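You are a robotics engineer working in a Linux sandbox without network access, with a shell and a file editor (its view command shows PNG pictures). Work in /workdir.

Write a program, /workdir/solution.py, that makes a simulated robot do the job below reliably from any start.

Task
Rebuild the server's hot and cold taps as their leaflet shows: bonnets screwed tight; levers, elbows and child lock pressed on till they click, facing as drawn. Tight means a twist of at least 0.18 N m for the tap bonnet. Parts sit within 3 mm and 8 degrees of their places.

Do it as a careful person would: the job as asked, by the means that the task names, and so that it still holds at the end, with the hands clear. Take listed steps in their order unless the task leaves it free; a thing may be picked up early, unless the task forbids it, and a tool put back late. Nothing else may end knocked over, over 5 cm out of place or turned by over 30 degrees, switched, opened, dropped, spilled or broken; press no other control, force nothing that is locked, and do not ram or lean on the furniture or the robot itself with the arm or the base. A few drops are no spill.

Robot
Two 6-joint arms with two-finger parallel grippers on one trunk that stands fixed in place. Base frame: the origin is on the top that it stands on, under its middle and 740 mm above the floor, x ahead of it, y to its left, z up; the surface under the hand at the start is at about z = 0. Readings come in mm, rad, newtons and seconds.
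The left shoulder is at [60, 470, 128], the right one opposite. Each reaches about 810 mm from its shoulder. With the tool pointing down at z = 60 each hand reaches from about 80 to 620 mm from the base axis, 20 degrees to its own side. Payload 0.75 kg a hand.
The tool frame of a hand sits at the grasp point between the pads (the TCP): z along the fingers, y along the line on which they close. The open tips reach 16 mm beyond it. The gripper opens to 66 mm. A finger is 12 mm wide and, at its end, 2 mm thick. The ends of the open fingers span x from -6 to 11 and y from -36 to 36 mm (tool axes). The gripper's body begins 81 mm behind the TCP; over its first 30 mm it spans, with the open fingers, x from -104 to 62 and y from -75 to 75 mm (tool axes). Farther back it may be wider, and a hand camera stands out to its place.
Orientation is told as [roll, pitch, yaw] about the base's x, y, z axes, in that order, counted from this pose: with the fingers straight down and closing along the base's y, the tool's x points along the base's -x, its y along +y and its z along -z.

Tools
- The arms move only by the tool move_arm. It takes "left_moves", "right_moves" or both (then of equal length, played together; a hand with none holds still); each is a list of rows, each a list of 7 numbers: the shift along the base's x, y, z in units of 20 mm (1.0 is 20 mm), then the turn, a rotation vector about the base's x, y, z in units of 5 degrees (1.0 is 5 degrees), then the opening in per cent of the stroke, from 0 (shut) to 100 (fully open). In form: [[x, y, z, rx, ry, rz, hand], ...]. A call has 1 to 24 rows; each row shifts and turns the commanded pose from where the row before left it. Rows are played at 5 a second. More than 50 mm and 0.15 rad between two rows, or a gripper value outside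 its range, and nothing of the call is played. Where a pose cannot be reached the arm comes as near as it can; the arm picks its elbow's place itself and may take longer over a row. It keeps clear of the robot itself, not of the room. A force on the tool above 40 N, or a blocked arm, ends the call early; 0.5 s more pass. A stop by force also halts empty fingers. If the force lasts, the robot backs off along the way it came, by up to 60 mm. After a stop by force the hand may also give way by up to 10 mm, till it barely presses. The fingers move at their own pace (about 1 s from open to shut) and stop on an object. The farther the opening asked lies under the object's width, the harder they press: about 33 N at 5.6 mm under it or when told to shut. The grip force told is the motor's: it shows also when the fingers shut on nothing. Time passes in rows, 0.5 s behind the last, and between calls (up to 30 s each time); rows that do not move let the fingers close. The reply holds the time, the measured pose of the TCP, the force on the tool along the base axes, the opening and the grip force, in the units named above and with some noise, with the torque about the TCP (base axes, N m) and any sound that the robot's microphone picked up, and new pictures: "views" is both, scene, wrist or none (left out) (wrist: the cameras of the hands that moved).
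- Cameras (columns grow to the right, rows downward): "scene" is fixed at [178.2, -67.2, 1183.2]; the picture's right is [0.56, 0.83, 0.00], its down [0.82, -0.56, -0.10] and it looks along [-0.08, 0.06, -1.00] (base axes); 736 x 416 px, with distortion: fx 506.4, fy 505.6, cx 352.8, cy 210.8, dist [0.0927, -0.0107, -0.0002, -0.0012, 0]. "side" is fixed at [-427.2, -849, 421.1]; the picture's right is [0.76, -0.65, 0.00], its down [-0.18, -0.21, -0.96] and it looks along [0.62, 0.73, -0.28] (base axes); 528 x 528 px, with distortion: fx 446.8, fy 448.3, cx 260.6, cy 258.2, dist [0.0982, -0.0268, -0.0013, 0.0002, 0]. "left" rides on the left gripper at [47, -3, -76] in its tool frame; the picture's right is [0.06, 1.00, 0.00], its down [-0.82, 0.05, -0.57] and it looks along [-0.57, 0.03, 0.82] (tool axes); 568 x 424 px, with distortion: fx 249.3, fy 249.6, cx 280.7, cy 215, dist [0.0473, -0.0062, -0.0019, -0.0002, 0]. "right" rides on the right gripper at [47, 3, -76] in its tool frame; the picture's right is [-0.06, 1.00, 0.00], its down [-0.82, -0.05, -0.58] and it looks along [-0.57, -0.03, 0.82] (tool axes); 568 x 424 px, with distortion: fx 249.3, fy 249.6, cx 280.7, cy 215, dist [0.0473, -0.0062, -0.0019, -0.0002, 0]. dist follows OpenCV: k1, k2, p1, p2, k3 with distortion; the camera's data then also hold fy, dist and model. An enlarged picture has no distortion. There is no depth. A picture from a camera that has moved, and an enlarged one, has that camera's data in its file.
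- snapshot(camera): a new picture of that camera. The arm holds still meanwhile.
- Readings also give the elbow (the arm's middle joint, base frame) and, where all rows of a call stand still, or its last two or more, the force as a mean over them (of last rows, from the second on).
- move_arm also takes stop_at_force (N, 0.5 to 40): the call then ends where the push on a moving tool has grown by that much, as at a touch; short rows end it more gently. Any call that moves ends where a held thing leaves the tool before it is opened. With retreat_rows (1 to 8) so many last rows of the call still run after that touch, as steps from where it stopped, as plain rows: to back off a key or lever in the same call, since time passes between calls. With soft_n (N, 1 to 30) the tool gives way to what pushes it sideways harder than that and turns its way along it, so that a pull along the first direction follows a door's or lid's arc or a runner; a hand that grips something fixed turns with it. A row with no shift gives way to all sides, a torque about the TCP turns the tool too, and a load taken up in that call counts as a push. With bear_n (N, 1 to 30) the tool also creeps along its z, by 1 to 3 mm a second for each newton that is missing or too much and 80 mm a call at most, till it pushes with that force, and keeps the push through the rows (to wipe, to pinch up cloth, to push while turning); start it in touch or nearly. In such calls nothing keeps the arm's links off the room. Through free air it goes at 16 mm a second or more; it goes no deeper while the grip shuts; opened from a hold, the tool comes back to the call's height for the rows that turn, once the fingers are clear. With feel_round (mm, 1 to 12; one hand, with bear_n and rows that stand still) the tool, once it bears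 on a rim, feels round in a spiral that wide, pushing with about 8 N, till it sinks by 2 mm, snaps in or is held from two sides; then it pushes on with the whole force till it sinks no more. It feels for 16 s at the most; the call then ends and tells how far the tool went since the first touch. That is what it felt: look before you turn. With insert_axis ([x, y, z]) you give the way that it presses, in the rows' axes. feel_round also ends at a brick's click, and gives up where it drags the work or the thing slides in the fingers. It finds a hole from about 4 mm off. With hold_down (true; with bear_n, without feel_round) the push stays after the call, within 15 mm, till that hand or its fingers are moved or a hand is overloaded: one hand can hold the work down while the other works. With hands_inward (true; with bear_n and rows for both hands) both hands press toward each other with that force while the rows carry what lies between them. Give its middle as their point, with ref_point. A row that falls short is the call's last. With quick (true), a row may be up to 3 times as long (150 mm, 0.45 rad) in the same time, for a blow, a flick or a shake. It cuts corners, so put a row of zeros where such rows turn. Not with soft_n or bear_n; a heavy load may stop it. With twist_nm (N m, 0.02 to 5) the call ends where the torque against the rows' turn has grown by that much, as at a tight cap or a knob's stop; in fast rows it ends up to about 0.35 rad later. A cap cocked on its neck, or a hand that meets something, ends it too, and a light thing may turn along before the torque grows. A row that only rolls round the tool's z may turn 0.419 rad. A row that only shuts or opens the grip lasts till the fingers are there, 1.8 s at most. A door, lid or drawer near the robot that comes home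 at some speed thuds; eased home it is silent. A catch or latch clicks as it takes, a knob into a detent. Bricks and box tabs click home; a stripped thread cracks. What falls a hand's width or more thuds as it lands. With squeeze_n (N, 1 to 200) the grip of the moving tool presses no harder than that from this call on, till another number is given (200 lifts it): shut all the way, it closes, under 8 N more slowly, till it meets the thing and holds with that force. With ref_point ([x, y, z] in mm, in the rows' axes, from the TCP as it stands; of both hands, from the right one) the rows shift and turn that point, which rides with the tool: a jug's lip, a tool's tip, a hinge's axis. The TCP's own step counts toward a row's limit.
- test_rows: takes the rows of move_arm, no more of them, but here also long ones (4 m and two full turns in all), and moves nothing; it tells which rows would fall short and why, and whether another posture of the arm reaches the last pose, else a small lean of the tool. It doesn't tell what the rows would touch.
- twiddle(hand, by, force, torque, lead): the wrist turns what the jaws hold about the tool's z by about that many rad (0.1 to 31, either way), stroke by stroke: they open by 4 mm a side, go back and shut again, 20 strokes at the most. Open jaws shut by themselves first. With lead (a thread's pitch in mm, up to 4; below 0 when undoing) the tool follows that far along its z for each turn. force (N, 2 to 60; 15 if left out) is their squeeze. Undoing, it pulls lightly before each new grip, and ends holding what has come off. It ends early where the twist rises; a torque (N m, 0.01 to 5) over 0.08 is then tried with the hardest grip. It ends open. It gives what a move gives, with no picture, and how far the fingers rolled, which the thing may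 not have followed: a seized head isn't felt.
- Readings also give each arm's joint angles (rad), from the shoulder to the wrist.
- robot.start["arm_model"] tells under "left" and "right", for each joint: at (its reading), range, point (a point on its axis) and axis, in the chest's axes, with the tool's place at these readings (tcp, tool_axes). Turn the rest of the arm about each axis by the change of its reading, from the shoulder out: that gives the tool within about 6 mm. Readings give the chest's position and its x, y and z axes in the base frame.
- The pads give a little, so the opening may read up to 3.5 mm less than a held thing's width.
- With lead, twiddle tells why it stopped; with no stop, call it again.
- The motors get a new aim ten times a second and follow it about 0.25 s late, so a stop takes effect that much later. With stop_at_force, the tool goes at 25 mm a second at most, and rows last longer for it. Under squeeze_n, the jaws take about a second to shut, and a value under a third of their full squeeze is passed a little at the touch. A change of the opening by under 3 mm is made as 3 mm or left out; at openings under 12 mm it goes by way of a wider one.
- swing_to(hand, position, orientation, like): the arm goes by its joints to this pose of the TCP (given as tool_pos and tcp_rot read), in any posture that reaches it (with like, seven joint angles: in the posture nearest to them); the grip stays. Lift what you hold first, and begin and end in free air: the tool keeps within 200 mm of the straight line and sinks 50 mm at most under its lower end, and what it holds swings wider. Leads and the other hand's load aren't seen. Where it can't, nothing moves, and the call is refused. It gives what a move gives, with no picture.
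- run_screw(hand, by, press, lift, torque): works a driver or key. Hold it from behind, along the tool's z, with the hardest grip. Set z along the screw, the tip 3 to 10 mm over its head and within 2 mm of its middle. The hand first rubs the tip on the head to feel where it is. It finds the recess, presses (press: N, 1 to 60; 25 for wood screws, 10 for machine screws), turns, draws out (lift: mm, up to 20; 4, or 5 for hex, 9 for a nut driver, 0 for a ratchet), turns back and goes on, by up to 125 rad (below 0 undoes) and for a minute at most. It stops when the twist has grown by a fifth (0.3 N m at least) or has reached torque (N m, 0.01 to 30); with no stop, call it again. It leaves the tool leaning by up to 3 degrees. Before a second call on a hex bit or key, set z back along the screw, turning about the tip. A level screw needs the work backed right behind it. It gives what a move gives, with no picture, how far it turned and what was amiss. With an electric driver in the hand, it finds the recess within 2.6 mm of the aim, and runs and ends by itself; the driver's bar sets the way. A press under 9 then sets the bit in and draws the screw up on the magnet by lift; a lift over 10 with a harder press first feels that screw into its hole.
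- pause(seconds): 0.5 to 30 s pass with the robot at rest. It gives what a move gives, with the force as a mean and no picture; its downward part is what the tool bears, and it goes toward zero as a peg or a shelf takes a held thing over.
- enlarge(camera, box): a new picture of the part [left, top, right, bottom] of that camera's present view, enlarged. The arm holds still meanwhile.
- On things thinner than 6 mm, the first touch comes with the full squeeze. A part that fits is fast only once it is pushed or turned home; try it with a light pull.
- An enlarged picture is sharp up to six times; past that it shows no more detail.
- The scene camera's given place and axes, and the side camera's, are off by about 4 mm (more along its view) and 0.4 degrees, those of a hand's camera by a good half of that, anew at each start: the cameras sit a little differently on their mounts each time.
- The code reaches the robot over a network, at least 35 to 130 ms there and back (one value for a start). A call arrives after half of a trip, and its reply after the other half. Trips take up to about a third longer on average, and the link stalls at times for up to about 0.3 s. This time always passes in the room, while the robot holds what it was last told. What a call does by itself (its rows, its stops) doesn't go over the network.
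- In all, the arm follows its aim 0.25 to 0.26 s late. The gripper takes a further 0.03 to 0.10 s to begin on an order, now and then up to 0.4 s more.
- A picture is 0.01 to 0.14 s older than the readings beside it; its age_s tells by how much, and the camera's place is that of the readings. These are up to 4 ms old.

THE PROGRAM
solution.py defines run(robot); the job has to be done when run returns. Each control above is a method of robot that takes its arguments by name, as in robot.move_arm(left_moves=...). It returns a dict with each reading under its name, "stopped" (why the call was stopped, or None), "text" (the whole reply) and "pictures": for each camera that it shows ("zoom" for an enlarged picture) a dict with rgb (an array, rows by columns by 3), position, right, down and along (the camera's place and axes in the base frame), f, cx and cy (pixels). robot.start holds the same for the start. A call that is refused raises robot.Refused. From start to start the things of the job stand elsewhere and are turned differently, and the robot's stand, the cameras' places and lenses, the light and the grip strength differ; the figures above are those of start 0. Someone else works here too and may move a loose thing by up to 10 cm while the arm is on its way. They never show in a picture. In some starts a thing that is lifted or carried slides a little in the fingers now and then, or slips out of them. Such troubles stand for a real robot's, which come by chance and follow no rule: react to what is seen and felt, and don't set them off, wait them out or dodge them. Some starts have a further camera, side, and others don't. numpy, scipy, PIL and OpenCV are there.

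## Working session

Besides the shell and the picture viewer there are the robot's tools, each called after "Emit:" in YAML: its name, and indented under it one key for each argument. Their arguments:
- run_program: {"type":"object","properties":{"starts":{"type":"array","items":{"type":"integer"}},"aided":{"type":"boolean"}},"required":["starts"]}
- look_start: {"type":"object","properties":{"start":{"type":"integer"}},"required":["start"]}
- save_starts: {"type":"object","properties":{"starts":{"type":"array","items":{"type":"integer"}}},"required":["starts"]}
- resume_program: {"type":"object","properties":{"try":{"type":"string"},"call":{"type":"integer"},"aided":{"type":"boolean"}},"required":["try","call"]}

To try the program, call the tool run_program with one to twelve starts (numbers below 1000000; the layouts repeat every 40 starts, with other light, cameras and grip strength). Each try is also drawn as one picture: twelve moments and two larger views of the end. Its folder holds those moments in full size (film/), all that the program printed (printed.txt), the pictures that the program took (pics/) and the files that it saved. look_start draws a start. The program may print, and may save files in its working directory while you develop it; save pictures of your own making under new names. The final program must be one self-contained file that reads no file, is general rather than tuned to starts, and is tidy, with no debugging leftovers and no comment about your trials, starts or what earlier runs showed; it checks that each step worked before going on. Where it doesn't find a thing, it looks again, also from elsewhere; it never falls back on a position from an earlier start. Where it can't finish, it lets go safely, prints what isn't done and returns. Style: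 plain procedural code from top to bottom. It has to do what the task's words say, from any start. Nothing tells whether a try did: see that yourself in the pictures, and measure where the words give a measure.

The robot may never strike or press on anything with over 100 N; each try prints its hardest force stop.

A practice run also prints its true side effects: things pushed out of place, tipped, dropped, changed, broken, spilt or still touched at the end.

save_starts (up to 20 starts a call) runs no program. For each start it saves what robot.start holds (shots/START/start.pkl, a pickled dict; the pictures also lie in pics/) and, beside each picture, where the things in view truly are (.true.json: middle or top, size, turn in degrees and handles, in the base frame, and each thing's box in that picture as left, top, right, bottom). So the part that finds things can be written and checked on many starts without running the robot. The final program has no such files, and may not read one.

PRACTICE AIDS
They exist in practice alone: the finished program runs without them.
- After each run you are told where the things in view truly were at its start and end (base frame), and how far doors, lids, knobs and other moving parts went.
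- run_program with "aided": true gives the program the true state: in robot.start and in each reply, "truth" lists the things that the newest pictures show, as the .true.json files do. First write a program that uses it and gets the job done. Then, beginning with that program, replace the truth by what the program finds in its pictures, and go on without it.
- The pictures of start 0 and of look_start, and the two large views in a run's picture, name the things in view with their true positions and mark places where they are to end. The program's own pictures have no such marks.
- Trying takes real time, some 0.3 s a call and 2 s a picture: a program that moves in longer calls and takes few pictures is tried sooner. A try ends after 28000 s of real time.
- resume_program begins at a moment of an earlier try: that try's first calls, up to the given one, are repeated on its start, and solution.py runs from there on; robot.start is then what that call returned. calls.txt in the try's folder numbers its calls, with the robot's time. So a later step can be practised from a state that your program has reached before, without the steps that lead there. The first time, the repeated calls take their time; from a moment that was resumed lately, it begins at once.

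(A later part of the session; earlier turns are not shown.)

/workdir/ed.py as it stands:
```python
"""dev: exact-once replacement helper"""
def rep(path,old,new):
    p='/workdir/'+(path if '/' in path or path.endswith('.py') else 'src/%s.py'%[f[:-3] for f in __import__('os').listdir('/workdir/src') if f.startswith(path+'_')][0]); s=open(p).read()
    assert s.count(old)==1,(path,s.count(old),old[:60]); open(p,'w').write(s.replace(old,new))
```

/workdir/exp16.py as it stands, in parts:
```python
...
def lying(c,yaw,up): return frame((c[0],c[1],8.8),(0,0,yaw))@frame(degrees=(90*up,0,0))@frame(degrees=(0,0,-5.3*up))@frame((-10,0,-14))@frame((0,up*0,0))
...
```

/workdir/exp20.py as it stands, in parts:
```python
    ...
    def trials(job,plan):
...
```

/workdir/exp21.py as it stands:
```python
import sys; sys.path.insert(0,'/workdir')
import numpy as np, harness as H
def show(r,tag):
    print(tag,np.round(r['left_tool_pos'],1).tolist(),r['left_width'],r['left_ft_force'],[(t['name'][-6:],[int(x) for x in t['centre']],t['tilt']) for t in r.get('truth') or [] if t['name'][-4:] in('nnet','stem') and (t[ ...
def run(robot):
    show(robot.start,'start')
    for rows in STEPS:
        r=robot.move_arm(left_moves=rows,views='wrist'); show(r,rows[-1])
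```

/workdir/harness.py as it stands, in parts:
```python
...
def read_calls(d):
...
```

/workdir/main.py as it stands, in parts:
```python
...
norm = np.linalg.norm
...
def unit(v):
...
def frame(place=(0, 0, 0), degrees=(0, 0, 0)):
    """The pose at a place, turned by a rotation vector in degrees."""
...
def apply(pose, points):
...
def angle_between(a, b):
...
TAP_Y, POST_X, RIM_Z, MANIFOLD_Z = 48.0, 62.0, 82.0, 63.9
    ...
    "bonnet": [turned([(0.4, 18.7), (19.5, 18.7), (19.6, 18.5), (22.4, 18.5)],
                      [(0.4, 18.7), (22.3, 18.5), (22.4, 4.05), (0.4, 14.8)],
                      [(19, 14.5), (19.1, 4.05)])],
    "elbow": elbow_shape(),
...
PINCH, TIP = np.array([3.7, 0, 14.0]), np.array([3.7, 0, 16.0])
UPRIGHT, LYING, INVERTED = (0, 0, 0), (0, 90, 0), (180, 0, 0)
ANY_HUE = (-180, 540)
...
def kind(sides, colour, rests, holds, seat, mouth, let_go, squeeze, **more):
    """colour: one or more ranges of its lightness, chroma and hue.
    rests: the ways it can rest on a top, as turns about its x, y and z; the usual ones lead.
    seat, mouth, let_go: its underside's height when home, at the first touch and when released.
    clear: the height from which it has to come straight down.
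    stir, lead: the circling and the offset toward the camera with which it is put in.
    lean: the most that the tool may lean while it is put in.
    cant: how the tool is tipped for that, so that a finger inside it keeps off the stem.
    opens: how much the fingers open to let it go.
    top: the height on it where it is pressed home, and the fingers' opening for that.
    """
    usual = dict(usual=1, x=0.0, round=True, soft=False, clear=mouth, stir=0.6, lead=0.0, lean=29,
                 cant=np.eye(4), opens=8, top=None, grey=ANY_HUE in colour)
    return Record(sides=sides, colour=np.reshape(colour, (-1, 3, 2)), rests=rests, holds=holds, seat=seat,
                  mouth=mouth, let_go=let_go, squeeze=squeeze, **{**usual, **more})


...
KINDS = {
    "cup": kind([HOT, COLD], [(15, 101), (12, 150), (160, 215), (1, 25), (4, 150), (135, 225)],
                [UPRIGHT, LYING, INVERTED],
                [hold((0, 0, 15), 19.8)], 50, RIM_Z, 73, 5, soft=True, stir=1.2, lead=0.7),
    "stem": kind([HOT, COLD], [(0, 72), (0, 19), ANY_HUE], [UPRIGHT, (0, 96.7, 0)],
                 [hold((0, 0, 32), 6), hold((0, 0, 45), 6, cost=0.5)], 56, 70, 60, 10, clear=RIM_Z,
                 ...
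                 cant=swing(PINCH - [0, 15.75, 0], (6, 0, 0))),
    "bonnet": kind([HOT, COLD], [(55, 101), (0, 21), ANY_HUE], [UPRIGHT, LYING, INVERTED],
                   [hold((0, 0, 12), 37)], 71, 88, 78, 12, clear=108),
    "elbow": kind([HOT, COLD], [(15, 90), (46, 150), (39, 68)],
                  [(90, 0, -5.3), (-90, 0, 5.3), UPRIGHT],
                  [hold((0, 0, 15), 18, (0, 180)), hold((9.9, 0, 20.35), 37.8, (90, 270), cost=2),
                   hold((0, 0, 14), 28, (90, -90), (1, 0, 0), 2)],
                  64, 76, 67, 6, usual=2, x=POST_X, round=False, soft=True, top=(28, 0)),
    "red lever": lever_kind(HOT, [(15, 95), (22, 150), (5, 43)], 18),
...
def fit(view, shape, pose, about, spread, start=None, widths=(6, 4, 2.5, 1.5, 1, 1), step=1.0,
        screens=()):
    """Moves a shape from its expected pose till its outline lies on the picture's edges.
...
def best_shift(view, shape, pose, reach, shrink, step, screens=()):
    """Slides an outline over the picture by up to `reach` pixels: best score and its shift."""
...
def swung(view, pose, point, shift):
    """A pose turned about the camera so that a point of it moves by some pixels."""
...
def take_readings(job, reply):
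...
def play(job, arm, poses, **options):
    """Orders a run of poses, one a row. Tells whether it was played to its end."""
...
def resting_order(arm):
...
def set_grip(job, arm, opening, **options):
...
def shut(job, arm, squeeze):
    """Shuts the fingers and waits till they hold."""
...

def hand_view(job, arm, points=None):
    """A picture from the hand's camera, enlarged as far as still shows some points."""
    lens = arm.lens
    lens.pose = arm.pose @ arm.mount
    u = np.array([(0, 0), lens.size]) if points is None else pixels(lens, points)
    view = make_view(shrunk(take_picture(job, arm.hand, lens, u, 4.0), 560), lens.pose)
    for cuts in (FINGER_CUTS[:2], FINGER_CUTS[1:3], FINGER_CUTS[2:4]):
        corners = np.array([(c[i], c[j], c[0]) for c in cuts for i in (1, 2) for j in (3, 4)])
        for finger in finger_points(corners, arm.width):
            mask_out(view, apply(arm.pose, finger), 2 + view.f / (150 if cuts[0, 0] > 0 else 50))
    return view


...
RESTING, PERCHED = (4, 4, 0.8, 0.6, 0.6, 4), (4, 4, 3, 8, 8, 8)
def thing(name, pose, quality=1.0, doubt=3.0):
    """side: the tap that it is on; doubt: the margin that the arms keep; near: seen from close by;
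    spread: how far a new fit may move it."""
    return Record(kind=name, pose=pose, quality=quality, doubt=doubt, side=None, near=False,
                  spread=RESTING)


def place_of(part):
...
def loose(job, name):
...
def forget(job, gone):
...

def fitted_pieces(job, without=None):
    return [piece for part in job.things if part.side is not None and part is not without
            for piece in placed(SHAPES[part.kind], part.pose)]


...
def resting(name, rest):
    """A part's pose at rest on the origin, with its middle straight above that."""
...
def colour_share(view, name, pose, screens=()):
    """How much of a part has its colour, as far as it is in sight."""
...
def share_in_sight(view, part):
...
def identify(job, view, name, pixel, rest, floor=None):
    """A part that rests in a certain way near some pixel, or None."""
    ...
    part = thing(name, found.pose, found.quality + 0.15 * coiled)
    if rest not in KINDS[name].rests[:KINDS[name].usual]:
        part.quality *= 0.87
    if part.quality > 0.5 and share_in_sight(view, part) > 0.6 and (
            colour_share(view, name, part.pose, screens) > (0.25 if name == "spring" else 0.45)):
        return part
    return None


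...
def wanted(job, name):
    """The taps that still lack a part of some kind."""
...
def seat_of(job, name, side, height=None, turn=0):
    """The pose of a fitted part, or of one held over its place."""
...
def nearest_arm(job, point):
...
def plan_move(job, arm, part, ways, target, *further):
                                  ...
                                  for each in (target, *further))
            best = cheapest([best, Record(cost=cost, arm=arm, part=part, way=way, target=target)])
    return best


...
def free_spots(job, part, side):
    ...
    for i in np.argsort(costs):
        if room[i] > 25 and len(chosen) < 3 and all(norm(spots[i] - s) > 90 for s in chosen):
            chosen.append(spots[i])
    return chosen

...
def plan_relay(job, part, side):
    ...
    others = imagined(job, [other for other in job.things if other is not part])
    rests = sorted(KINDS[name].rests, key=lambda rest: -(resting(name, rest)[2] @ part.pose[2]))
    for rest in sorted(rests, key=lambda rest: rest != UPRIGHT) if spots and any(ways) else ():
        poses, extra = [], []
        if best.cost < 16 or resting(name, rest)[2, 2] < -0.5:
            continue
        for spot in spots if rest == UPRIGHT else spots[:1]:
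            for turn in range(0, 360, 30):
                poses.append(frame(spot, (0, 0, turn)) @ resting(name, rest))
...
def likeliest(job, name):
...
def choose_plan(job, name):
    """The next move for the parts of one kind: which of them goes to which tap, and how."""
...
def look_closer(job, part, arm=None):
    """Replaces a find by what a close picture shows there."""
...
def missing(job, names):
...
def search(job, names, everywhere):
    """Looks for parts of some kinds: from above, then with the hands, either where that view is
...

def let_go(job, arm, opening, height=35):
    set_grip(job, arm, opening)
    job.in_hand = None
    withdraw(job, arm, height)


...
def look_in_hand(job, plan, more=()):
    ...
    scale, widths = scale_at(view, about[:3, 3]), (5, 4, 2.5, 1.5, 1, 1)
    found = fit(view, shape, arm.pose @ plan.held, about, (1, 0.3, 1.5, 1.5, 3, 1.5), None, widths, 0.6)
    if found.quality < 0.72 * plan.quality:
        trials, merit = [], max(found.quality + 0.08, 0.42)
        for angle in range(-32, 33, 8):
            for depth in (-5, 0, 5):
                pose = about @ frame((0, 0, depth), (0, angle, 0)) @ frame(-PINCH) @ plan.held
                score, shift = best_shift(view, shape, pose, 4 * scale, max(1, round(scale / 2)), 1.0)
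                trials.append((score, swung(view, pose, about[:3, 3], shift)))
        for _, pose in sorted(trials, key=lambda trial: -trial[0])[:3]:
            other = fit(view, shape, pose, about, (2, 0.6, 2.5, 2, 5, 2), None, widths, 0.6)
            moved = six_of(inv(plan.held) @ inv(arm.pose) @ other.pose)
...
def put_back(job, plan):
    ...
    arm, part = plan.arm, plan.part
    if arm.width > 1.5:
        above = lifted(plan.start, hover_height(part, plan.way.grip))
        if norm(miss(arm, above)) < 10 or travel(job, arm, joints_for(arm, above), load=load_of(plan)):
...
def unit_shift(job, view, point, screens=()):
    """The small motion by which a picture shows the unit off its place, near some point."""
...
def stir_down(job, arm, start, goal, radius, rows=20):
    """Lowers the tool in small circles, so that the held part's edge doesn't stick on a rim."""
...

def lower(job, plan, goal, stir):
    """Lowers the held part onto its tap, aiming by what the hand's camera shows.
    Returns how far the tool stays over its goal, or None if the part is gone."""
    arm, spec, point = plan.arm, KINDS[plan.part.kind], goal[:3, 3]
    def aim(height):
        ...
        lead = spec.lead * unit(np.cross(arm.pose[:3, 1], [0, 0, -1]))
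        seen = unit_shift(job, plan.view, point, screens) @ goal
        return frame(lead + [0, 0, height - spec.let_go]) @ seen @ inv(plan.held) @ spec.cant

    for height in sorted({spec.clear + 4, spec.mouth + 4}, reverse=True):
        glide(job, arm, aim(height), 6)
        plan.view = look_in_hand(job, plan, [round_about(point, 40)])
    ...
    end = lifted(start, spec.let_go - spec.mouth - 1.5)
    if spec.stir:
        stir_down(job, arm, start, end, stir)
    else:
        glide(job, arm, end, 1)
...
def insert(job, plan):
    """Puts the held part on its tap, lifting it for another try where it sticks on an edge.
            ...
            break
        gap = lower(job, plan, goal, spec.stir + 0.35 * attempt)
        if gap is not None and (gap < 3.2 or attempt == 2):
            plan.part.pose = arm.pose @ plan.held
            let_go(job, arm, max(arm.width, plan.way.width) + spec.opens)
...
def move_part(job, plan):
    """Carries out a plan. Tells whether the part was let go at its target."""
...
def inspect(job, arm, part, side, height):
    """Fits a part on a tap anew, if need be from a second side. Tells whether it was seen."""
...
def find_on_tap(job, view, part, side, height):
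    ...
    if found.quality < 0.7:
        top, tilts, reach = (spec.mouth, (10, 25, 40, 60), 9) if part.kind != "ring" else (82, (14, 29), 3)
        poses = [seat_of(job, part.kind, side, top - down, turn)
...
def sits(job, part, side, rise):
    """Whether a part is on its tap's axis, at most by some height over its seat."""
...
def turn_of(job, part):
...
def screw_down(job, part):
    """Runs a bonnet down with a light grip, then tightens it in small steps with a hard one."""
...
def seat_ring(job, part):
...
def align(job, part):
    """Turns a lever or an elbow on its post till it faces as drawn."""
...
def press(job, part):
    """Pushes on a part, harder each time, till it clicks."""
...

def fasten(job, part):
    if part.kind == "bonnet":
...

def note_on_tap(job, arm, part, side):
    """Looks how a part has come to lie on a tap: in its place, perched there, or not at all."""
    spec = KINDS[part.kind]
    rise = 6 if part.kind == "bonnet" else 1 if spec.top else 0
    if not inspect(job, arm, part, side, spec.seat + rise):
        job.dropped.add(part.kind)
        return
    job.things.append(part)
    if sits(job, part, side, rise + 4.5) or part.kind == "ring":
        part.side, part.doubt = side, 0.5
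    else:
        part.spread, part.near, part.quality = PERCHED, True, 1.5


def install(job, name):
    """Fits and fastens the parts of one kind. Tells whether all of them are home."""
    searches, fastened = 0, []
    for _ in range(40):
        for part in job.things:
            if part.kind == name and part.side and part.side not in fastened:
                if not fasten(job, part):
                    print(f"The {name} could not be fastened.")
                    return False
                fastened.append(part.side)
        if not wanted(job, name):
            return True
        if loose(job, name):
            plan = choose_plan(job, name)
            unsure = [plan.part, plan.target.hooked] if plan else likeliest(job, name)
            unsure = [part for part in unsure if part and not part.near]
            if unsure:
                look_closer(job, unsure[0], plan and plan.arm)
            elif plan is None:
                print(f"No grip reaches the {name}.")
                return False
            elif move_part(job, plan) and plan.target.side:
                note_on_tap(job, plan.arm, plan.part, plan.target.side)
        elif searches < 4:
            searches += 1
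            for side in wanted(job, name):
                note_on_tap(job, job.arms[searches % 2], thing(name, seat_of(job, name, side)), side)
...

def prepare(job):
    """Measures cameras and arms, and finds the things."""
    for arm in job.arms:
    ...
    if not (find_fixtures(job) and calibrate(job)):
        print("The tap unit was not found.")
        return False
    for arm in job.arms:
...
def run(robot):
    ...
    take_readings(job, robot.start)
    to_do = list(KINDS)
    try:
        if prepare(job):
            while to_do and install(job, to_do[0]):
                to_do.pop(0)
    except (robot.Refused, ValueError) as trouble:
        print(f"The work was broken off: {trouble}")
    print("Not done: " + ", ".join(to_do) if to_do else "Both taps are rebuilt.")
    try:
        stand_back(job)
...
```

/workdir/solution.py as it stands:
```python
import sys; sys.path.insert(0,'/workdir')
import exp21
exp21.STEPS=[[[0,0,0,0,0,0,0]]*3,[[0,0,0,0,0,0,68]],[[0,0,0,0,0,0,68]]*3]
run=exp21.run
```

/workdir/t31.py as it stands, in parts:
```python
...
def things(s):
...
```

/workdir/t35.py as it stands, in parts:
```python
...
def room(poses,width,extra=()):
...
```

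Emit:
resume_program:
  try: "runs/045_start1036"
  call: 484
  aided: true

```text
start 1036: the program ran to its end; ended at 857 s after 3 calls; force stops 0; side effects: none; picture: runs/047_start1036/film.png
truly, at the start (base frame, mm): valve cup middle [274.0, 206.0, 10.0], turned 77.0 degrees; valve stem middle [431.0, 317.0, 26.0], turned -19.0 degrees; valve spring middle [157.0, 365.0, 8.0], turned 152.0 degrees; sealing ring middle [353.0, 298.0, 21.0], turned -83.0 degrees; valve cup middle [448.0, 52.0, 10.0], turned 144.0 degrees; valve stem middle [418.0, -111.0, 26.0], turned 177.0 degrees; valve spring middle [189.0, -281.0, 8.0], turned 96.0 degrees; sealing ring middle [311.0, -259.0, 21.0], turned -89.0 degrees; tap bonnet middle [333.0, 384.0, 12.0], turned -69.0 degrees; red tap lever middle [442.0, -26.0, 13.0], turned 57.0 degrees; inlet elbow middle [45.0, 270.0, 8.0], turned 174.0 degrees; tap bonnet middle [219.0, 111.0, 12.0], turned 149.0 degrees; blue tap lever middle [436.0, 112.0, 10.0], turned -127.0 degrees; inlet elbow middle [60.0, -151.0, 8.0], turned 176.0 degrees; child lock button middle [313.0, -364.0, 7.0], turned 81.0 degrees; tap parts block middle [310.0, -211.0, 10.0], turned -89.0 degrees
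truly, at the end (base frame, mm): valve cup middle [292.0, -8.0, 60.0], turned 62.0 degrees; valve stem middle [291.0, 88.0, 82.0], turned -70.0 degrees; valve spring middle [292.0, 89.0, 81.0], turned 138.0 degrees; sealing ring middle [292.0, 89.0, 69.0], turned -104.0 degrees; valve cup middle [292.0, 88.0, 60.0], turned 131.0 degrees; valve stem middle [292.0, -9.0, 82.0], turned -155.0 degrees; valve spring middle [293.0, -8.0, 81.0], turned 95.0 degrees; sealing ring middle [292.0, -8.0, 69.0], turned -72.0 degrees; tap bonnet middle [292.0, -8.0, 83.0], turned -114.0 degrees; red tap lever middle [442.0, -26.0, 13.0], turned 57.0 degrees; inlet elbow middle [45.0, 270.0, 8.0], turned 174.0 degrees; tap bonnet middle [292.0, 88.0, 89.0], turned 135.0 degrees; blue tap lever middle [436.0, 112.0, 10.0], turned -127.0 degrees; inlet elbow middle [60.0, -151.0, 8.0], turned 176.0 degrees; child lock button middle [313.0, -364.0, 7.0], turned 81.0 degrees; tap parts block middle [358.0, 251.0, 10.0], turned -83.0 degrees
start [298.3, 92.5, 106.6] 35.4 [1.1, -3.0, 5.1] [('e stem', [291, 88, 82], 0), ('bonnet', [292, 88, 91], 2)] []
[0, 0, 0, 0, 0, 0, 0] [298.3, 92.7, 106.2] 35.4 [0.0, -1.6, 4.1] [('e stem', [291, 88, 82], 0), ('bonnet', [292, 88, 91], 2)] []
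[0, 0, 0, 0, 0, 0, 68] [298.3, 93.3, 103.6] 44.5 [2.9, -4.5, 4.0] [('e stem', [291, 88, 82], 0), ('bonnet', [292, 88, 89], 0)] []
[0, 0, 0, 0, 0, 0, 68] [298.2, 93.6, 103.2] 44.5 [2.1, -3.4, 3.1] [('e stem', [291, 88, 82], 0), ('bonnet', [292, 88, 89], 0)] []
```

```bash
cd /workdir && cat > tmp/t.py <<'E'
import harness as H
for n,(name,kw,r) in enumerate(H.read_calls('runs/045_start1036')):
    if n==485: print(kw); row=kw['left_moves'][0]; break
open('solution.py','w').write("import sys; sys.path.insert(0,'/workdir')\nimport exp21\nexp21.STEPS=[[%r],[[0,0,0,0,0,0,0]]*2,[[0,0,0,0,0,0,68]],[[0,0,0,0,0,0,68]]*3]\nrun=exp21.run\n"%(row[:6]+[0],))
E
./py tmp/t.py
```

```text
{'left_moves': [[0.04266629984147983, -0.08741830808266826, 0.5547738985456675, -0.27388879939871913, -0.13478538317583633, -0.0023743204188325833, 68.18181818181817]]}
```

Emit:
resume_program:
  try: "runs/045_start1036"
  call: 484
  aided: true

```text
start 1036: the program ran to its end; ended at 857 s after 4 calls; force stops 0; side effects: none; picture: runs/048_start1036/film.png
truly, at the start (base frame, mm): valve cup middle [274.0, 206.0, 10.0], turned 77.0 degrees; valve stem middle [431.0, 317.0, 26.0], turned -19.0 degrees; valve spring middle [157.0, 365.0, 8.0], turned 152.0 degrees; sealing ring middle [353.0, 298.0, 21.0], turned -83.0 degrees; valve cup middle [448.0, 52.0, 10.0], turned 144.0 degrees; valve stem middle [418.0, -111.0, 26.0], turned 177.0 degrees; valve spring middle [189.0, -281.0, 8.0], turned 96.0 degrees; sealing ring middle [311.0, -259.0, 21.0], turned -89.0 degrees; tap bonnet middle [333.0, 384.0, 12.0], turned -69.0 degrees; red tap lever middle [442.0, -26.0, 13.0], turned 57.0 degrees; inlet elbow middle [45.0, 270.0, 8.0], turned 174.0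 degrees; tap bonnet middle [219.0, 111.0, 12.0], turned 149.0 degrees; blue tap lever middle [436.0, 112.0, 10.0], turned -127.0 degrees; inlet elbow middle [60.0, -151.0, 8.0], turned 176.0 degrees; child lock button middle [313.0, -364.0, 7.0], turned 81.0 degrees; tap parts block middle [310.0, -211.0, 10.0], turned -89.0 degrees
truly, at the end (base frame, mm): valve stem middle [291.0, 88.0, 82.0], turned -70.0 degrees; sealing ring middle [292.0, 89.0, 69.0], turned -104.0 degrees; valve stem middle [292.0, -9.0, 82.0], turned -155.0 degrees; sealing ring middle [292.0, -8.0, 69.0], turned -72.0 degrees; tap bonnet middle [292.0, -8.0, 83.0], turned -114.0 degrees; red tap lever middle [442.0, -26.0, 13.0], turned 57.0 degrees; inlet elbow middle [45.0, 270.0, 8.0], turned 174.0 degrees; tap bonnet middle [292.0, 88.0, 89.0], turned 135.0 degrees; blue tap lever middle [436.0, 112.0, 10.0], turned -127.0 degrees; inlet elbow middle [60.0, -151.0, 8.0], turned 176.0 degrees; child lock button middle [313.0, -364.0, 7.0], turned 81.0 degrees; tap parts block middle [358.0, 251.0, 10.0], turned -83.0 degrees; tap leaflet middle [596.0, 156.0, 133.0], turned -92.0 degrees; tap parts block middle [310.0, -211.0, 10.0], turned -89.0 degrees
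start [298.3, 92.5, 106.6] 35.4 [1.1, -3.0, 5.1] [('e stem', [291, 88, 82], 0), ('bonnet', [292, 88, 91], 2)] []
[0.04266629984147983, -0.08741830808266826, 0.5547738985456675, -0.27388879939871913, -0.13478538317583633, -0.0023743204188325833, 0] [298.3, 92.5, 106.3] 35.4 [-0.7, -0.2, -1.3] [('e stem', [291, 88, 82], 0), ('bonnet', [293, 88, 91], 2)] []
[0, 0, 0, 0, 0, 0, 0] [298.3, 92.5, 106.4] 35.4 [0.3, 0.4, -1.3] [('e stem', [291, 88, 82], 0), ('bonnet', [293, 88, 91], 2)] []
[0, 0, 0, 0, 0, 0, 68] [298.4, 92.5, 106.5] 44.5 [-0.2, -0.9, -1.0] [('e stem', [291, 88, 82], 0), ('bonnet', [292, 88, 89], 0)] []
[0, 0, 0, 0, 0, 0, 68] [298.4, 92.5, 106.7] 44.5 [0.8, -0.9, -1.3] [('e stem', [291, 88, 82], 0), ('bonnet', [292, 88, 89], 0)] []
```

```bash
cd /workdir && grep -h TEXT runs/046*/out.txt | sed 's/.*TEXT//' | sort | uniq -c; grep -h TRIAL runs/046*/out.txt | grep -o ' w[0-9.]*' | sort | uniq -c | tr '\n' ' '; cat > tmp/e.py <<'E'
from ed import rep
rep('b','''[(0.4, 18.7), (22.3, 18.5), (22.4, 4.05), (0.4, 14.8)],
                      [(19, 14.5), (19.1, 4.05)])],''','''[(0.4, 18.7), (22.3, 18.5), (22.4, 4.05), (1.2, 14.4)],
                      [(0, 15.6), (19, 14.4), (19.1, 4.05)])],''')
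rep('b','''    stir, lead: the circling and the offset toward the camera with which it is put in.
''','''    stir, lead: the circling and the offset toward the camera with which it is put in.
    short: how far toward the shoulder it is aimed; on an edge, the arm gives way outward.
''')
rep('b','''    usual = dict(usual=1, x=0.0, round=True, soft=False, clear=mouth, stir=0.6, lead=0.0, lean=29,
                 cant=np.eye(4), opens=8, top=None, grey=ANY_HUE in colour)''','''    usual = dict(usual=1, x=0.0, round=True, soft=False, clear=mouth, stir=0.6, lead=0.0, short=0.0,
                 lean=29, cant=np.eye(4), opens=8, top=None, grey=ANY_HUE in colour)''')
rep('b','[(55, 101), (0, 21), ANY_HUE]','[(48, 101), (0, 27), ANY_HUE]')
rep('b','[(90, 0, -5.3), (-90, 0, 5.3), UPRIGHT],','[(90, 0, -5.3), (-90, 0, 5.3), UPRIGHT, (0, 37, 0), (180, 3, 0)],')
rep('b','usual=2, x=POST_X, round=False, soft=True, top=(28, 0)),','usual=2, x=POST_X, round=False, soft=True, short=1.0, top=(28, 0)),')
# finding
rep('g','''    """side: the tap that it is on; doubt: the margin that the arms keep; near: seen from close by;
    spread: how far a new fit may move it."""
    return Record(kind=name, pose=pose, quality=quality, doubt=doubt, side=None, near=False,
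                  spread=RESTING)''','''    """side: the tap that it is on; fast: fastened there; doubt: the margin that the arms keep;
    near: seen from close by; spread: how far a new fit may move it."""
    return Record(kind=name, pose=pose, quality=quality, doubt=doubt, side=None, fast=False,
                  clicked=False, near=False, spread=RESTING)''')
rep('g','''def fitted_pieces(job, without=None):
    return [piece for part in job.things if part.side is not None and part is not without
''','''def fitted_pieces(job):
    return [piece for part in job.things if part.side is not None
''')
rep('g','''    if rest not in KINDS[name].rests[:KINDS[name].usual]:
        part.quality *= 0.87
    if part.quality > 0.5 and share_in_sight(view, part) > 0.6 and (
            colour_share(view, name, part.pose, screens) > (0.25 if name == "spring" else 0.45)):
''','''    if rest not in KINDS[name].rests[:KINDS[name].usual] and (name, rest) != ("bonnet", INVERTED):
        part.quality *= 0.87
    plain = name == "spring" or (name == "bonnet" and part.quality > 0.74)
    if part.quality > 0.5 and share_in_sight(view, part) > 0.6 and (
            colour_share(view, name, part.pose, screens) > (0.25 if plain else 0.45)):
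''')
# planning
rep('h','''        if room[i] > 25 and len(chosen) < 3 and all(norm(spots[i] - s) > 90 for s in chosen):
            chosen.append(spots[i])
    return chosen''','''        if room[i] > 25 and len(chosen) < 4 and all(norm(spots[i] - s) > 90 for s in chosen):
            chosen.append(spots[i])
    return chosen''')
rep('h','''    rests = sorted(KINDS[name].rests, key=lambda rest: -(resting(name, rest)[2] @ part.pose[2]))
    for rest in sorted(rests, key=lambda rest: rest != UPRIGHT) if spots and any(ways) else ():
        poses, extra = [], []
        if best.cost < 16 or resting(name, rest)[2, 2] < -0.5:
            continue
        for spot in spots if rest == UPRIGHT else spots[:1]:
''','''    lying = [rest for rest in KINDS[name].rests if abs(resting(name, rest)[2, 2]) < 0.2]
    lying.sort(key=lambda rest: -(resting(name, rest)[2] @ part.pose[2]))
    choices = [(UPRIGHT, spots, 16)] + [(rest, [spot], 22 if i else 16)
                                        for i, spot in enumerate(spots) for rest in lying]
    for rest, places, good_enough in choices if spots and any(ways) else ():
        poses, extra = [], []
        if best.cost < good_enough:
            continue
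        for spot in places:
''')
# arms
rep('d','''def hand_view(job''','''def holds_something(job, arm):
    """Waits till the shutting fingers stand, and tells whether there is something between them."""
    for _ in range(8):
        width = arm.width
        take_readings(job, job.robot.pause(seconds=0.6))
        if width - arm.width < 0.3:
            break
    return arm.width > 1.5


def hand_view(job''')
# handling
rep('j','''def let_go(job, arm, opening, height=35):
    set_grip(job, arm, opening)
''','''def let_go(job, arm, opening, height=35):
    """Takes the strain off the arm, opens the fingers and lifts the hand."""
    set_grip(job, arm, arm.opening)
    set_grip(job, arm, opening)
''')
rep('j','''    found = fit(view, shape, arm.pose @ plan.held, about, (1, 0.3, 1.5, 1.5, 3, 1.5), None, widths, 0.6)
''','''    spin, spins = (1.5, [0]) if KINDS[part.kind].round else (4, [-10, 0, 10])
    found = fit(view, shape, arm.pose @ plan.held, about, (1, 0.3, 1.5, 1.5, 3, spin), None, widths, 0.6)
''')
rep('j','''        for angle in range(-32, 33, 8):
            for depth in (-5, 0, 5):
                pose = about @ frame((0, 0, depth), (0, angle, 0)) @ frame(-PINCH) @ plan.held
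                score, shift = best_shift(view, shape, pose, 4 * scale, max(1, round(scale / 2)), 1.0)
                trials.append((score, swung(view, pose, about[:3, 3], shift)))
''','''        for angle, depth, turn in product(range(-32, 33, 8), (-5, 0, 5), spins):
            pose = about @ frame((0, 0, depth), (0, angle, turn)) @ frame(-PINCH) @ plan.held
            score, shift = best_shift(view, shape, pose, 4 * scale, max(1, round(scale / 2)), 1.0)
            trials.append((score, swung(view, pose, about[:3, 3], shift)))
''')
rep('j','(2, 0.6, 2.5, 2, 5, 2), None','(2, 0.6, 2.5, 2, 5, spin + 0.5), None')
rep('j','''    if arm.width > 1.5:
        above =''','''    if holds_something(job, arm):
        above =''')
rep('j','''def lower(job, plan, goal, stir):
    """Lowers the held part onto its tap, aiming by what the hand's camera shows.
''','''def feel_way_in(job, plan):
    """Lets the hand feel round till the held part sinks onto its post, where it may click."""
    arm, clicks = plan.arm, job.clicks
    if play(job, arm, [arm.order] * 3, bear_n=6, feel_round=4, insert_axis=[0, 0, -1]):
        arm.order, arm.order_known = resting_order(arm), False
    plan.part.clicked = job.clicks > clicks


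def lower(job, plan, goal, attempt):
    """Lowers the held part onto its tap, aiming by what the hand's camera shows.
''')
rep('j','''        seen = unit_shift(job, plan.view, point, screens) @ goal
''','''        lead += spec.short * unit((arm.shoulder - point) * [1, 1, 0])
        seen = unit_shift(job, plan.view, point, screens) @ goal
''')
rep('j','''    for height in sorted({spec.clear + 4, spec.mouth + 4}, reverse=True):
''','''    if spec.top:
        shut(job, arm, 25)
    for height in sorted({spec.clear + 4, spec.mouth + 4}, reverse=True):
''')
rep('j','''    if spec.stir:
        stir_down(job, arm, start, end, stir)
''','''    if spec.top and attempt and (spec.round or angle_between(goal[:3, 0], job.unit[:3, 0]) < 3):
        feel_way_in(job, plan)
    elif spec.stir:
        stir_down(job, arm, start, end, spec.stir + 0.35 * attempt)
''')
rep('j','''        gap = lower(job, plan, goal, spec.stir + 0.35 * attempt)
        if gap is not None and (gap < 3.2 or attempt == 2):
''','''        gap = lower(job, plan, goal, attempt)
        if gap is not None and (gap < 3.2 or (attempt == 2 and not (spec.top and gap > 6))):
''')
# fastening
rep('k','else (82, (14, 29), 3)','else (82, (14, 27, 38), 5)')
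s=open('src/k_fastening.py').read()
s=s[:s.index('def fasten(job')]+'''def press_home(job, part):
    """Turns a part as drawn and presses it till it clicks, or else has borne every push on its seat."""
    spec, arm, pushes = KINDS[part.kind], nearest_arm(job, part.pose[:3, 3]), 0
    for _ in range(3):
        if not part.clicked and (spec.round or align(job, part)):
            part.clicked, pushes = press(job, part), pushes + 1
        if not inspect(job, arm, part, part.side, spec.seat + 1 - part.clicked) and not part.clicked:
            return False
        if part.clicked or (pushes == 3 and sits(job, part, part.side, 1.3)):
            return spec.round or abs(turn_of(job, part)) < 8
    return False


def fasten(job, part):
    if part.kind == "bonnet":
        return screw_down(job, part)
    if part.kind == "ring":
        return seat_ring(job, part)
    return KINDS[part.kind].top is None or press_home(job, part)
'''
open('src/k_fastening.py','w').write(s)
s=open('src/l_job.py').read()
s=s[:s.index('def note_on_tap')]+'''def note_on_tap(job, arm, part, side):
    """Looks how a part has come to lie on a tap: in its place or perched. Tells whether it is there."""
    spec = KINDS[part.kind]
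    rise = 6 if part.kind == "bonnet" else 1 if spec.top else 0
    if not inspect(job, arm, part, side, spec.seat + rise):
        job.dropped.add(part.kind)
        return False
    forget(job, [other for other in loose(job, part.kind) if norm(place_of(other) - place_of(part)) < 20])
    job.things.append(part)
    if sits(job, part, side, rise + 4.5) or part.kind == "ring":
        part.side, part.doubt = side, 0.5
    else:
        part.side, part.spread, part.near, part.quality = None, PERCHED, True, 1.5
    return True


def check_tap(job, arm, part, side):
    """Notes a part that was left on a tap. If it is gone, stem and spring may have gone with it."""
    if note_on_tap(job, arm, part, side):
        return
    on_tap = {other.kind: other for other in job.things if other.side == side}
    for name in ("spring", "stem"):
        if name in on_tap and "bonnet" not in on_tap:
            if not inspect(job, arm, on_tap[name], side, KINDS[name].seat):
                forget(job, [on_tap[name]])
                job.dropped.add(name)


def look_for_strays(job, arm, name):
    """A part that got away may have come to lie on a tap."""
    for side in wanted(job, name):
        note_on_tap(job, arm, thing(name, seat_of(job, name, side)), side)


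def bring_part(job, name):
    """Makes the next move with the loose parts of one kind, or first has a close look at them.
    Tells whether there is such a move."""
    plan = choose_plan(job, name)
    unsure = [plan.part, plan.target.hooked] if plan else likeliest(job, name)
    unsure = [part for part in unsure if part and not part.near]
    if unsure:
        look_closer(job, unsure[0], plan and plan.arm)
    elif plan is None:
        return False
    elif move_part(job, plan):
        if plan.target.side:
            check_tap(job, plan.arm, plan.part, plan.target.side)
    elif plan.held is not None and norm((plan.arm.pose - job.unit)[:2, 3]) < 150:
        look_for_strays(job, plan.arm, plan.part.kind)
    return True


def kinds_to_do(job):
    return [name for name, spec in KINDS.items()
            if sum(part.kind == name and part.fast for part in job.things) < len(spec.sides)]


def assemble(job):
    """Fits and fastens the parts in the leaflet's order. Returns why it had to give up, if so."""
    steps, setbacks, searches = Counter(), Counter(), Counter()
    while kinds_to_do(job):
        name = kinds_to_do(job)[0]
        placed_part = next((p for p in job.things if p.kind == name and p.side and not p.fast), None)
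        steps[name] += 1
        if steps[name] > 50 or setbacks[name] > 3:
            return f"The {name} would not go home."
        if placed_part:
            placed_part.fast = fasten(job, placed_part)
            if not placed_part.fast:
                setbacks[name] += 1
                forget(job, [placed_part])
                check_tap(job, nearest_arm(job, place_of(placed_part)), placed_part, placed_part.side)
        elif loose(job, name):
            if not bring_part(job, name):
                return f"No grip reaches the {name}."
        elif searches[name] < 6:
            searches[name] += 1
            look_for_strays(job, job.arms[searches[name] % 2], name)
            if missing(job, [name]):
                search(job, [name], searches[name] > 1)
        else:
            return f"The {name} was not found."
    return None


'''+s[s.index('def prepare'):]
open('src/l_job.py','w').write(s)
rep('l','''    """Measures cameras and arms, and finds the things."""''','''    """Measures cameras and arms, and finds the things. Tells whether the tap unit is among them."""''')
rep('l','''        print("The tap unit was not found.")
''','')
rep('l','''    to_do = list(KINDS)
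    try:
        if prepare(job):
            while to_do and install(job, to_do[0]):
                to_do.pop(0)
    except (robot.Refused, ValueError) as trouble:
        print(f"The work was broken off: {trouble}")
    print("Not done: " + ", ".join(to_do) if to_do else "Both taps are rebuilt.")
''','''    try:
        hindrance = assemble(job) if prepare(job) else "The tap unit was not found."
    except (robot.Refused, ValueError) as trouble:
        hindrance = f"The work was broken off: {trouble}."
    if hindrance:
        print(hindrance, "Not done:", ", ".join(kinds_to_do(job)))
    else:
        print("Both taps are rebuilt.")
''')
rep('h','Record(cost=cost, arm=arm, part=part, way=way, target=target)])','Record(cost=cost, arm=arm, part=part, way=way, target=target,\n                                          held=None)])')
E
./py tmp/e.py; head -22 src/a_geometry.py; ./py -c "
import main as M
for r in((180,3,0),(180,-3,0),(0,35,0),(0,37,0),(0,39,0)): print(r,M.apply(M.resting('elbow',r),[4,0,16])[2])"
```

```text
     11  None
      6  stopped in row 3 (left hand): it sank and bears again, or is held from two sides; the commanded pose is now the measured one
     32  stopped in row 3 (right hand): it sank and bears again, or is held from two sides; the commanded pose is now the measured one
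    124  w16.4      62  w16.6       3  w16.8       1  w16.9       1  w17.1 """Rebuilds the server's hot and cold taps as their leaflet shows.

Things are located by fitting their outlines to the edges in pictures. The tap unit itself
serves to calibrate both arms. Lengths are in mm; a pose is a 4 x 4 matrix in the base frame.
"""
from types import SimpleNamespace as Record

import cv2
import numpy as np
from scipy.optimize import least_squares
from scipy.spatial.transform import Rotation

inv = np.linalg.inv
norm = np.linalg.norm


# ---------------------------------------------------------------------------------- geometry

def unit(v):
    v = np.asarray(v, float)
    return v / np.maximum(norm(v, axis=-1, keepdims=True), 1e-12)

(180, 3, 0) 12.552110859260635
(180, -3, 0) 14.323682978084282
(0, 35, 0) 15.658932853060401
(0, 37, 0) 16.102148434305576
(0, 39, 0) 16.73949771519786
```

```bash
cd /workdir && ls && wc -l src/*.py && cat src/a_geometry.py
```

```text
__pycache__
an.py
build.py
cases.py
dev.py
devrun.py
ds.py
ed.py
exp1.py
exp10.py
exp11.py
exp12.py
exp13.py
exp14.py
exp15.py
exp16.py
exp17.py
exp18.py
exp19.py
exp2.py
exp20.py
exp21.py
exp3.py
exp4.py
exp5.py
exp6.py
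exp7.py
exp8.py
exp9.py
fixm.py
good_043.py
harness.py
insp.py
jl.py
kin.py
lagfit.py
lg.py
lo.sh
low.py
main.py
mkat.py
mkck.py
mkclose.py
mkfol.py
mkinsp.py
mont.py
partm.py
pics
py
rp.py
rs.py
runs
sc.py
sf.py
sfit.py
shapefit.py
shots
sol.sh
solution.py
src
st12.py
start0
t1.py
t10.py
t11.py
t12.py
t13.py
t14.py
t15.py
t16.py
t17.py
t18.py
t19.py
t2.py
t20.py
t21.py
t22.py
t23.py
t24.py
t25.py
t26.py
t27.py
t28.py
t29.py
t3.py
t30.py
t31.py
t32.py
t33.py
t34.py
t35.py
t36.py
t37.py
t38.py
t4.py
t40.py
t41.py
t41s.py
t42.py
t43.py
t5.py
t6.py
t60.py
t61.py
t62.py
t63.py
t64.py
t65.py
t66.py
t7.py
t70.py
t71.py
t72.py
t73.py
t74.py
t75.py
t76.py
t77.py
t78.py
t79.py
t8.py
t9.py
tmp
vis.py
vs.py
   213 src/a_geometry.py
   167 src/b_models.py
   193 src/c_vision.py
   215 src/d_arms.py
   110 src/e_room.py
    90 src/f_calibration.py
   243 src/g_finding.py
   235 src/h_planning.py
   139 src/i_searching.py
   307 src/j_handling.py
   246 src/k_fastening.py
   134 src/l_job.py
  2292 total
"""Rebuilds the server's hot and cold taps as their leaflet shows.

Things are located by fitting their outlines to the edges in pictures. The tap unit itself
serves to calibrate both arms. Lengths are in mm; a pose is a 4 x 4 matrix in the base frame.
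"""
from types import SimpleNamespace as Record

import cv2
import numpy as np
from scipy.optimize import least_squares
from scipy.spatial.transform import Rotation

inv = np.linalg.inv
norm = np.linalg.norm


# ---------------------------------------------------------------------------------- geometry

def unit(v):
    v = np.asarray(v, float)
    return v / np.maximum(norm(v, axis=-1, keepdims=True), 1e-12)


def pose_of(axes, place):
    pose = np.zeros(np.shape(axes)[:-2] + (4, 4))
    pose[..., :3, :3], pose[..., :3, 3], pose[..., 3, 3] = axes, place, 1
    return pose


def frame(place=(0, 0, 0), degrees=(0, 0, 0)):
    """The pose at a place, turned by a rotation vector in degrees."""
    return pose_of(Rotation.from_rotvec(np.radians(degrees)).as_matrix(), place)


def swing(point, degrees):
    """The turn about a point."""
    return frame(point, degrees) @ frame(-np.asarray(point))


def motion(six):
    """The pose for a shift and a rotation vector in rad."""
    return pose_of(Rotation.from_rotvec(six[..., 3:]).as_matrix(), six[..., :3])


def six_of(pose):
    turn = Rotation.from_matrix(pose[..., :3, :3]).as_rotvec()
    return np.concatenate([pose[..., :3, 3], turn], -1)


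def apply(pose, points):
    return np.asarray(points, float) @ pose[:3, :3].T + pose[:3, 3]


def lifted(pose, height):
    return frame((0, 0, height)) @ pose


def angle_between(a, b):
    return np.degrees(np.arccos(np.clip(np.sum(unit(a) * unit(b), -1), -1, 1)))


def heading(v):
    return np.degrees(np.arctan2(v[1], v[0]))


# ------------------------------------------------------------------------------------ shapes
# A shape is a list of pieces: turned bodies, boxes and drawn lines.

def turned(profile, rings=(), bore=(), at=np.eye(4)):
    """A body about z. Profile, visible rings and bore are lists of (height, radius)."""
    profile = np.array(profile, float)
    low, high, radius = profile[0, 0], profile[-1, 0], profile[:, 1].max()
    return Record(form="turned", at=at, profile=profile, rings=rings, bore=np.array(bore, float),
                  middle=np.array([0, 0, (low + high) / 2]),
                  half=np.array([radius, radius, (high - low) / 2]))


def box(half, at, rounding=0.0):
    return Record(form="box", at=at, middle=np.zeros(3), half=np.array(half, float),
                  rounding=rounding)


def drawn(points):
    return Record(form="drawn", at=np.eye(4), points=np.array(points, float))


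def placed(shape, pose):
    return [Record(**{**vars(piece), "at": pose @ piece.at}) for piece in shape]


def solid(shape):
    return [piece for piece in shape if piece.form != "drawn"]


def middle_of(shape):
    corners = np.vstack([apply(p.at, p.middle + p.half * np.array([[1], [-1]]))
                         for p in solid(shape)])
    return (corners.min(0) + corners.max(0)) / 2


def hull_points(piece):
    """Points whose convex hull is the piece, with some more along its length."""
    if piece.form == "box":
        steps = np.linspace(-1, 1, 4)
        return apply(piece.at, piece.half * np.stack(np.meshgrid(*[steps] * 3), -1).reshape(-1, 3))
    z = np.r_[piece.profile[:, 0], np.linspace(*piece.profile[[0, -1], 0], 5)][:, None]
    r, a = np.interp(z, *piece.profile.T), np.radians(np.arange(0, 360, 15))
    return apply(piece.at, np.stack([r * np.cos(a), r * np.sin(a), z + 0 * a], -1).reshape(-1, 3))


def heights_of(shape, pose):
    z = apply(pose, np.vstack([hull_points(piece) for piece in solid(shape)]))[:, 2]
    return z.min(), z.max()


def inner_points(shape):
    points = []
    for piece in solid(shape):
        steps = np.stack(np.meshgrid(*[np.linspace(-0.85, 0.85, 6)] * 3), -1).reshape(-1, 3)
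        grid = apply(piece.at, piece.middle + piece.half * steps)
        points.append(grid[encloses(piece, grid)])
    return np.vstack(points)


def covering_balls(shape, margin):
    """Balls (x, y, z, radius, margin) in a row along each piece."""
    balls = []
    for piece in solid(shape):
        wide = piece.half[0] if piece.form == "turned" else norm(piece.half[:2])
        count = int(piece.half[2] / wide) + 1
        step = piece.half[2] / count
        for z in step * np.arange(1 - count, count, 2):
            balls.append([*apply(piece.at, piece.middle + [0, 0, z]), np.hypot(wide, step), margin])
    return balls


def round_about(point, radius):
    return point + radius * np.vstack([np.eye(3), -np.eye(3)])


def encloses(piece, points, skin=0.15):
    p = apply(inv(piece.at), points)
    if piece.form == "box":
        return distance_to(piece, points) < -skin
    z, r = p[..., 2], np.hypot(p[..., 0], p[..., 1])
    wall = np.minimum(np.interp(z - skin, *piece.profile.T), np.interp(z + skin, *piece.profile.T))
    inside = (np.abs(z - piece.middle[2]) < piece.half[2] - skin) & (r < wall - skin)
    return inside & (r > np.interp(z, *piece.bore.T) + skin) if len(piece.bore) else inside


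def distance_to(piece, points):
    """Signed distance to a box, or to the cylinder round a turned body."""
    p = np.abs(apply(inv(piece.at), points) - piece.middle)
    if piece.form == "box":
        d = p - (piece.half - piece.rounding)
        return norm(np.maximum(d, 0), axis=-1) + np.minimum(d.max(-1), 0) - piece.rounding
    side, end = np.hypot(p[..., 0], p[..., 1]) - piece.half[0], p[..., 2] - piece.half[2]
    outside = np.hypot(np.maximum(side, 0), np.maximum(end, 0))
    return outside + np.minimum(np.maximum(side, end), 0)


def along_line(a, b, step):
    count = max(1, int(norm(b - a) / step))
    share = (np.arange(count) + 0.5)[:, None] / count
    return a + (b - a) * share, np.tile(unit(b - a), (count, 1))


def edges_of(piece, eye, step):
    """Points and directions along the edges that a piece shows to an eye."""
    eye = apply(inv(piece.at), eye)
    found = [(np.zeros((0, 3)), np.zeros((0, 3)))]
    if piece.form == "drawn":
        found += [along_line(a, b, step) for a, b in zip(piece.points, piece.points[1:])]
    elif piece.form == "turned":
        for z, r in piece.rings:
            a = np.linspace(0, 2 * np.pi, max(10, int(2 * np.pi * r / step)), endpoint=False)
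            c, s = np.cos(a), np.sin(a)
            found.append((np.c_[r * c, r * s, z + 0 * a], np.c_[-s, c, 0 * a]))
        for (z0, r0), (z1, r1) in zip(piece.profile, piece.profile[1:]):
            cosine = (r0 + (r1 - r0) * (eye[2] - z0) / (z1 - z0)) / max(norm(eye[:2]), 1e-6)
            if z1 - z0 > 1.2 and abs(cosine) < 1:
                for a in np.arctan2(eye[1], eye[0]) + np.arccos(cosine) * np.array([1, -1]):
                    out = np.array([np.cos(a), np.sin(a), 0])
                    found.append(along_line(out * r0 + [0, 0, z0], out * r1 + [0, 0, z1], step))
    else:
        core = np.diag(piece.half - piece.rounding)
        for i in range(3):
            for a, b in ((1, 1), (1, -1), (-1, 1), (-1, -1)):
                u, v = a * core[(i + 1) % 3], b * core[(i + 2) % 3]
                out = unit(np.cross(core[i], u + v - eye))
                out *= np.sign(out @ (unit(u) + unit(v)))
                if piece.rounding == 0 or min(out @ u, out @ v) >= 0:
                    middle = u + v + piece.rounding * out
                    found.append(along_line(middle - core[i], middle + core[i], step))
    points, directions = (np.vstack(x) for x in zip(*found))
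    return apply(piece.at, points), directions @ piece.at[:3, :3].T


def hidden_by(shape, points, eye):
    rays = unit(eye - points)
    hidden = np.zeros(len(points), bool)
    for piece in solid(shape):
        to_middle = apply(piece.at, piece.middle) - points
        nearest = np.sum(to_middle * rays, 1)
        chord = np.sqrt(np.maximum(piece.half @ piece.half - np.sum(to_middle ** 2, 1)
                                   + nearest ** 2, 0))
        ask = ~hidden & (chord > 0) & (nearest + chord > 0.4)
        first, last = np.maximum(nearest - chord, 0.4)[ask], (nearest + chord)[ask]
        steps = first[:, None] + (last - first)[:, None] * np.linspace(0, 1, 30) ** 1.5
        samples = points[ask, None] + rays[ask, None] * steps[..., None]
        hidden[ask] = encloses(piece, samples).any(1)
    return hidden
```

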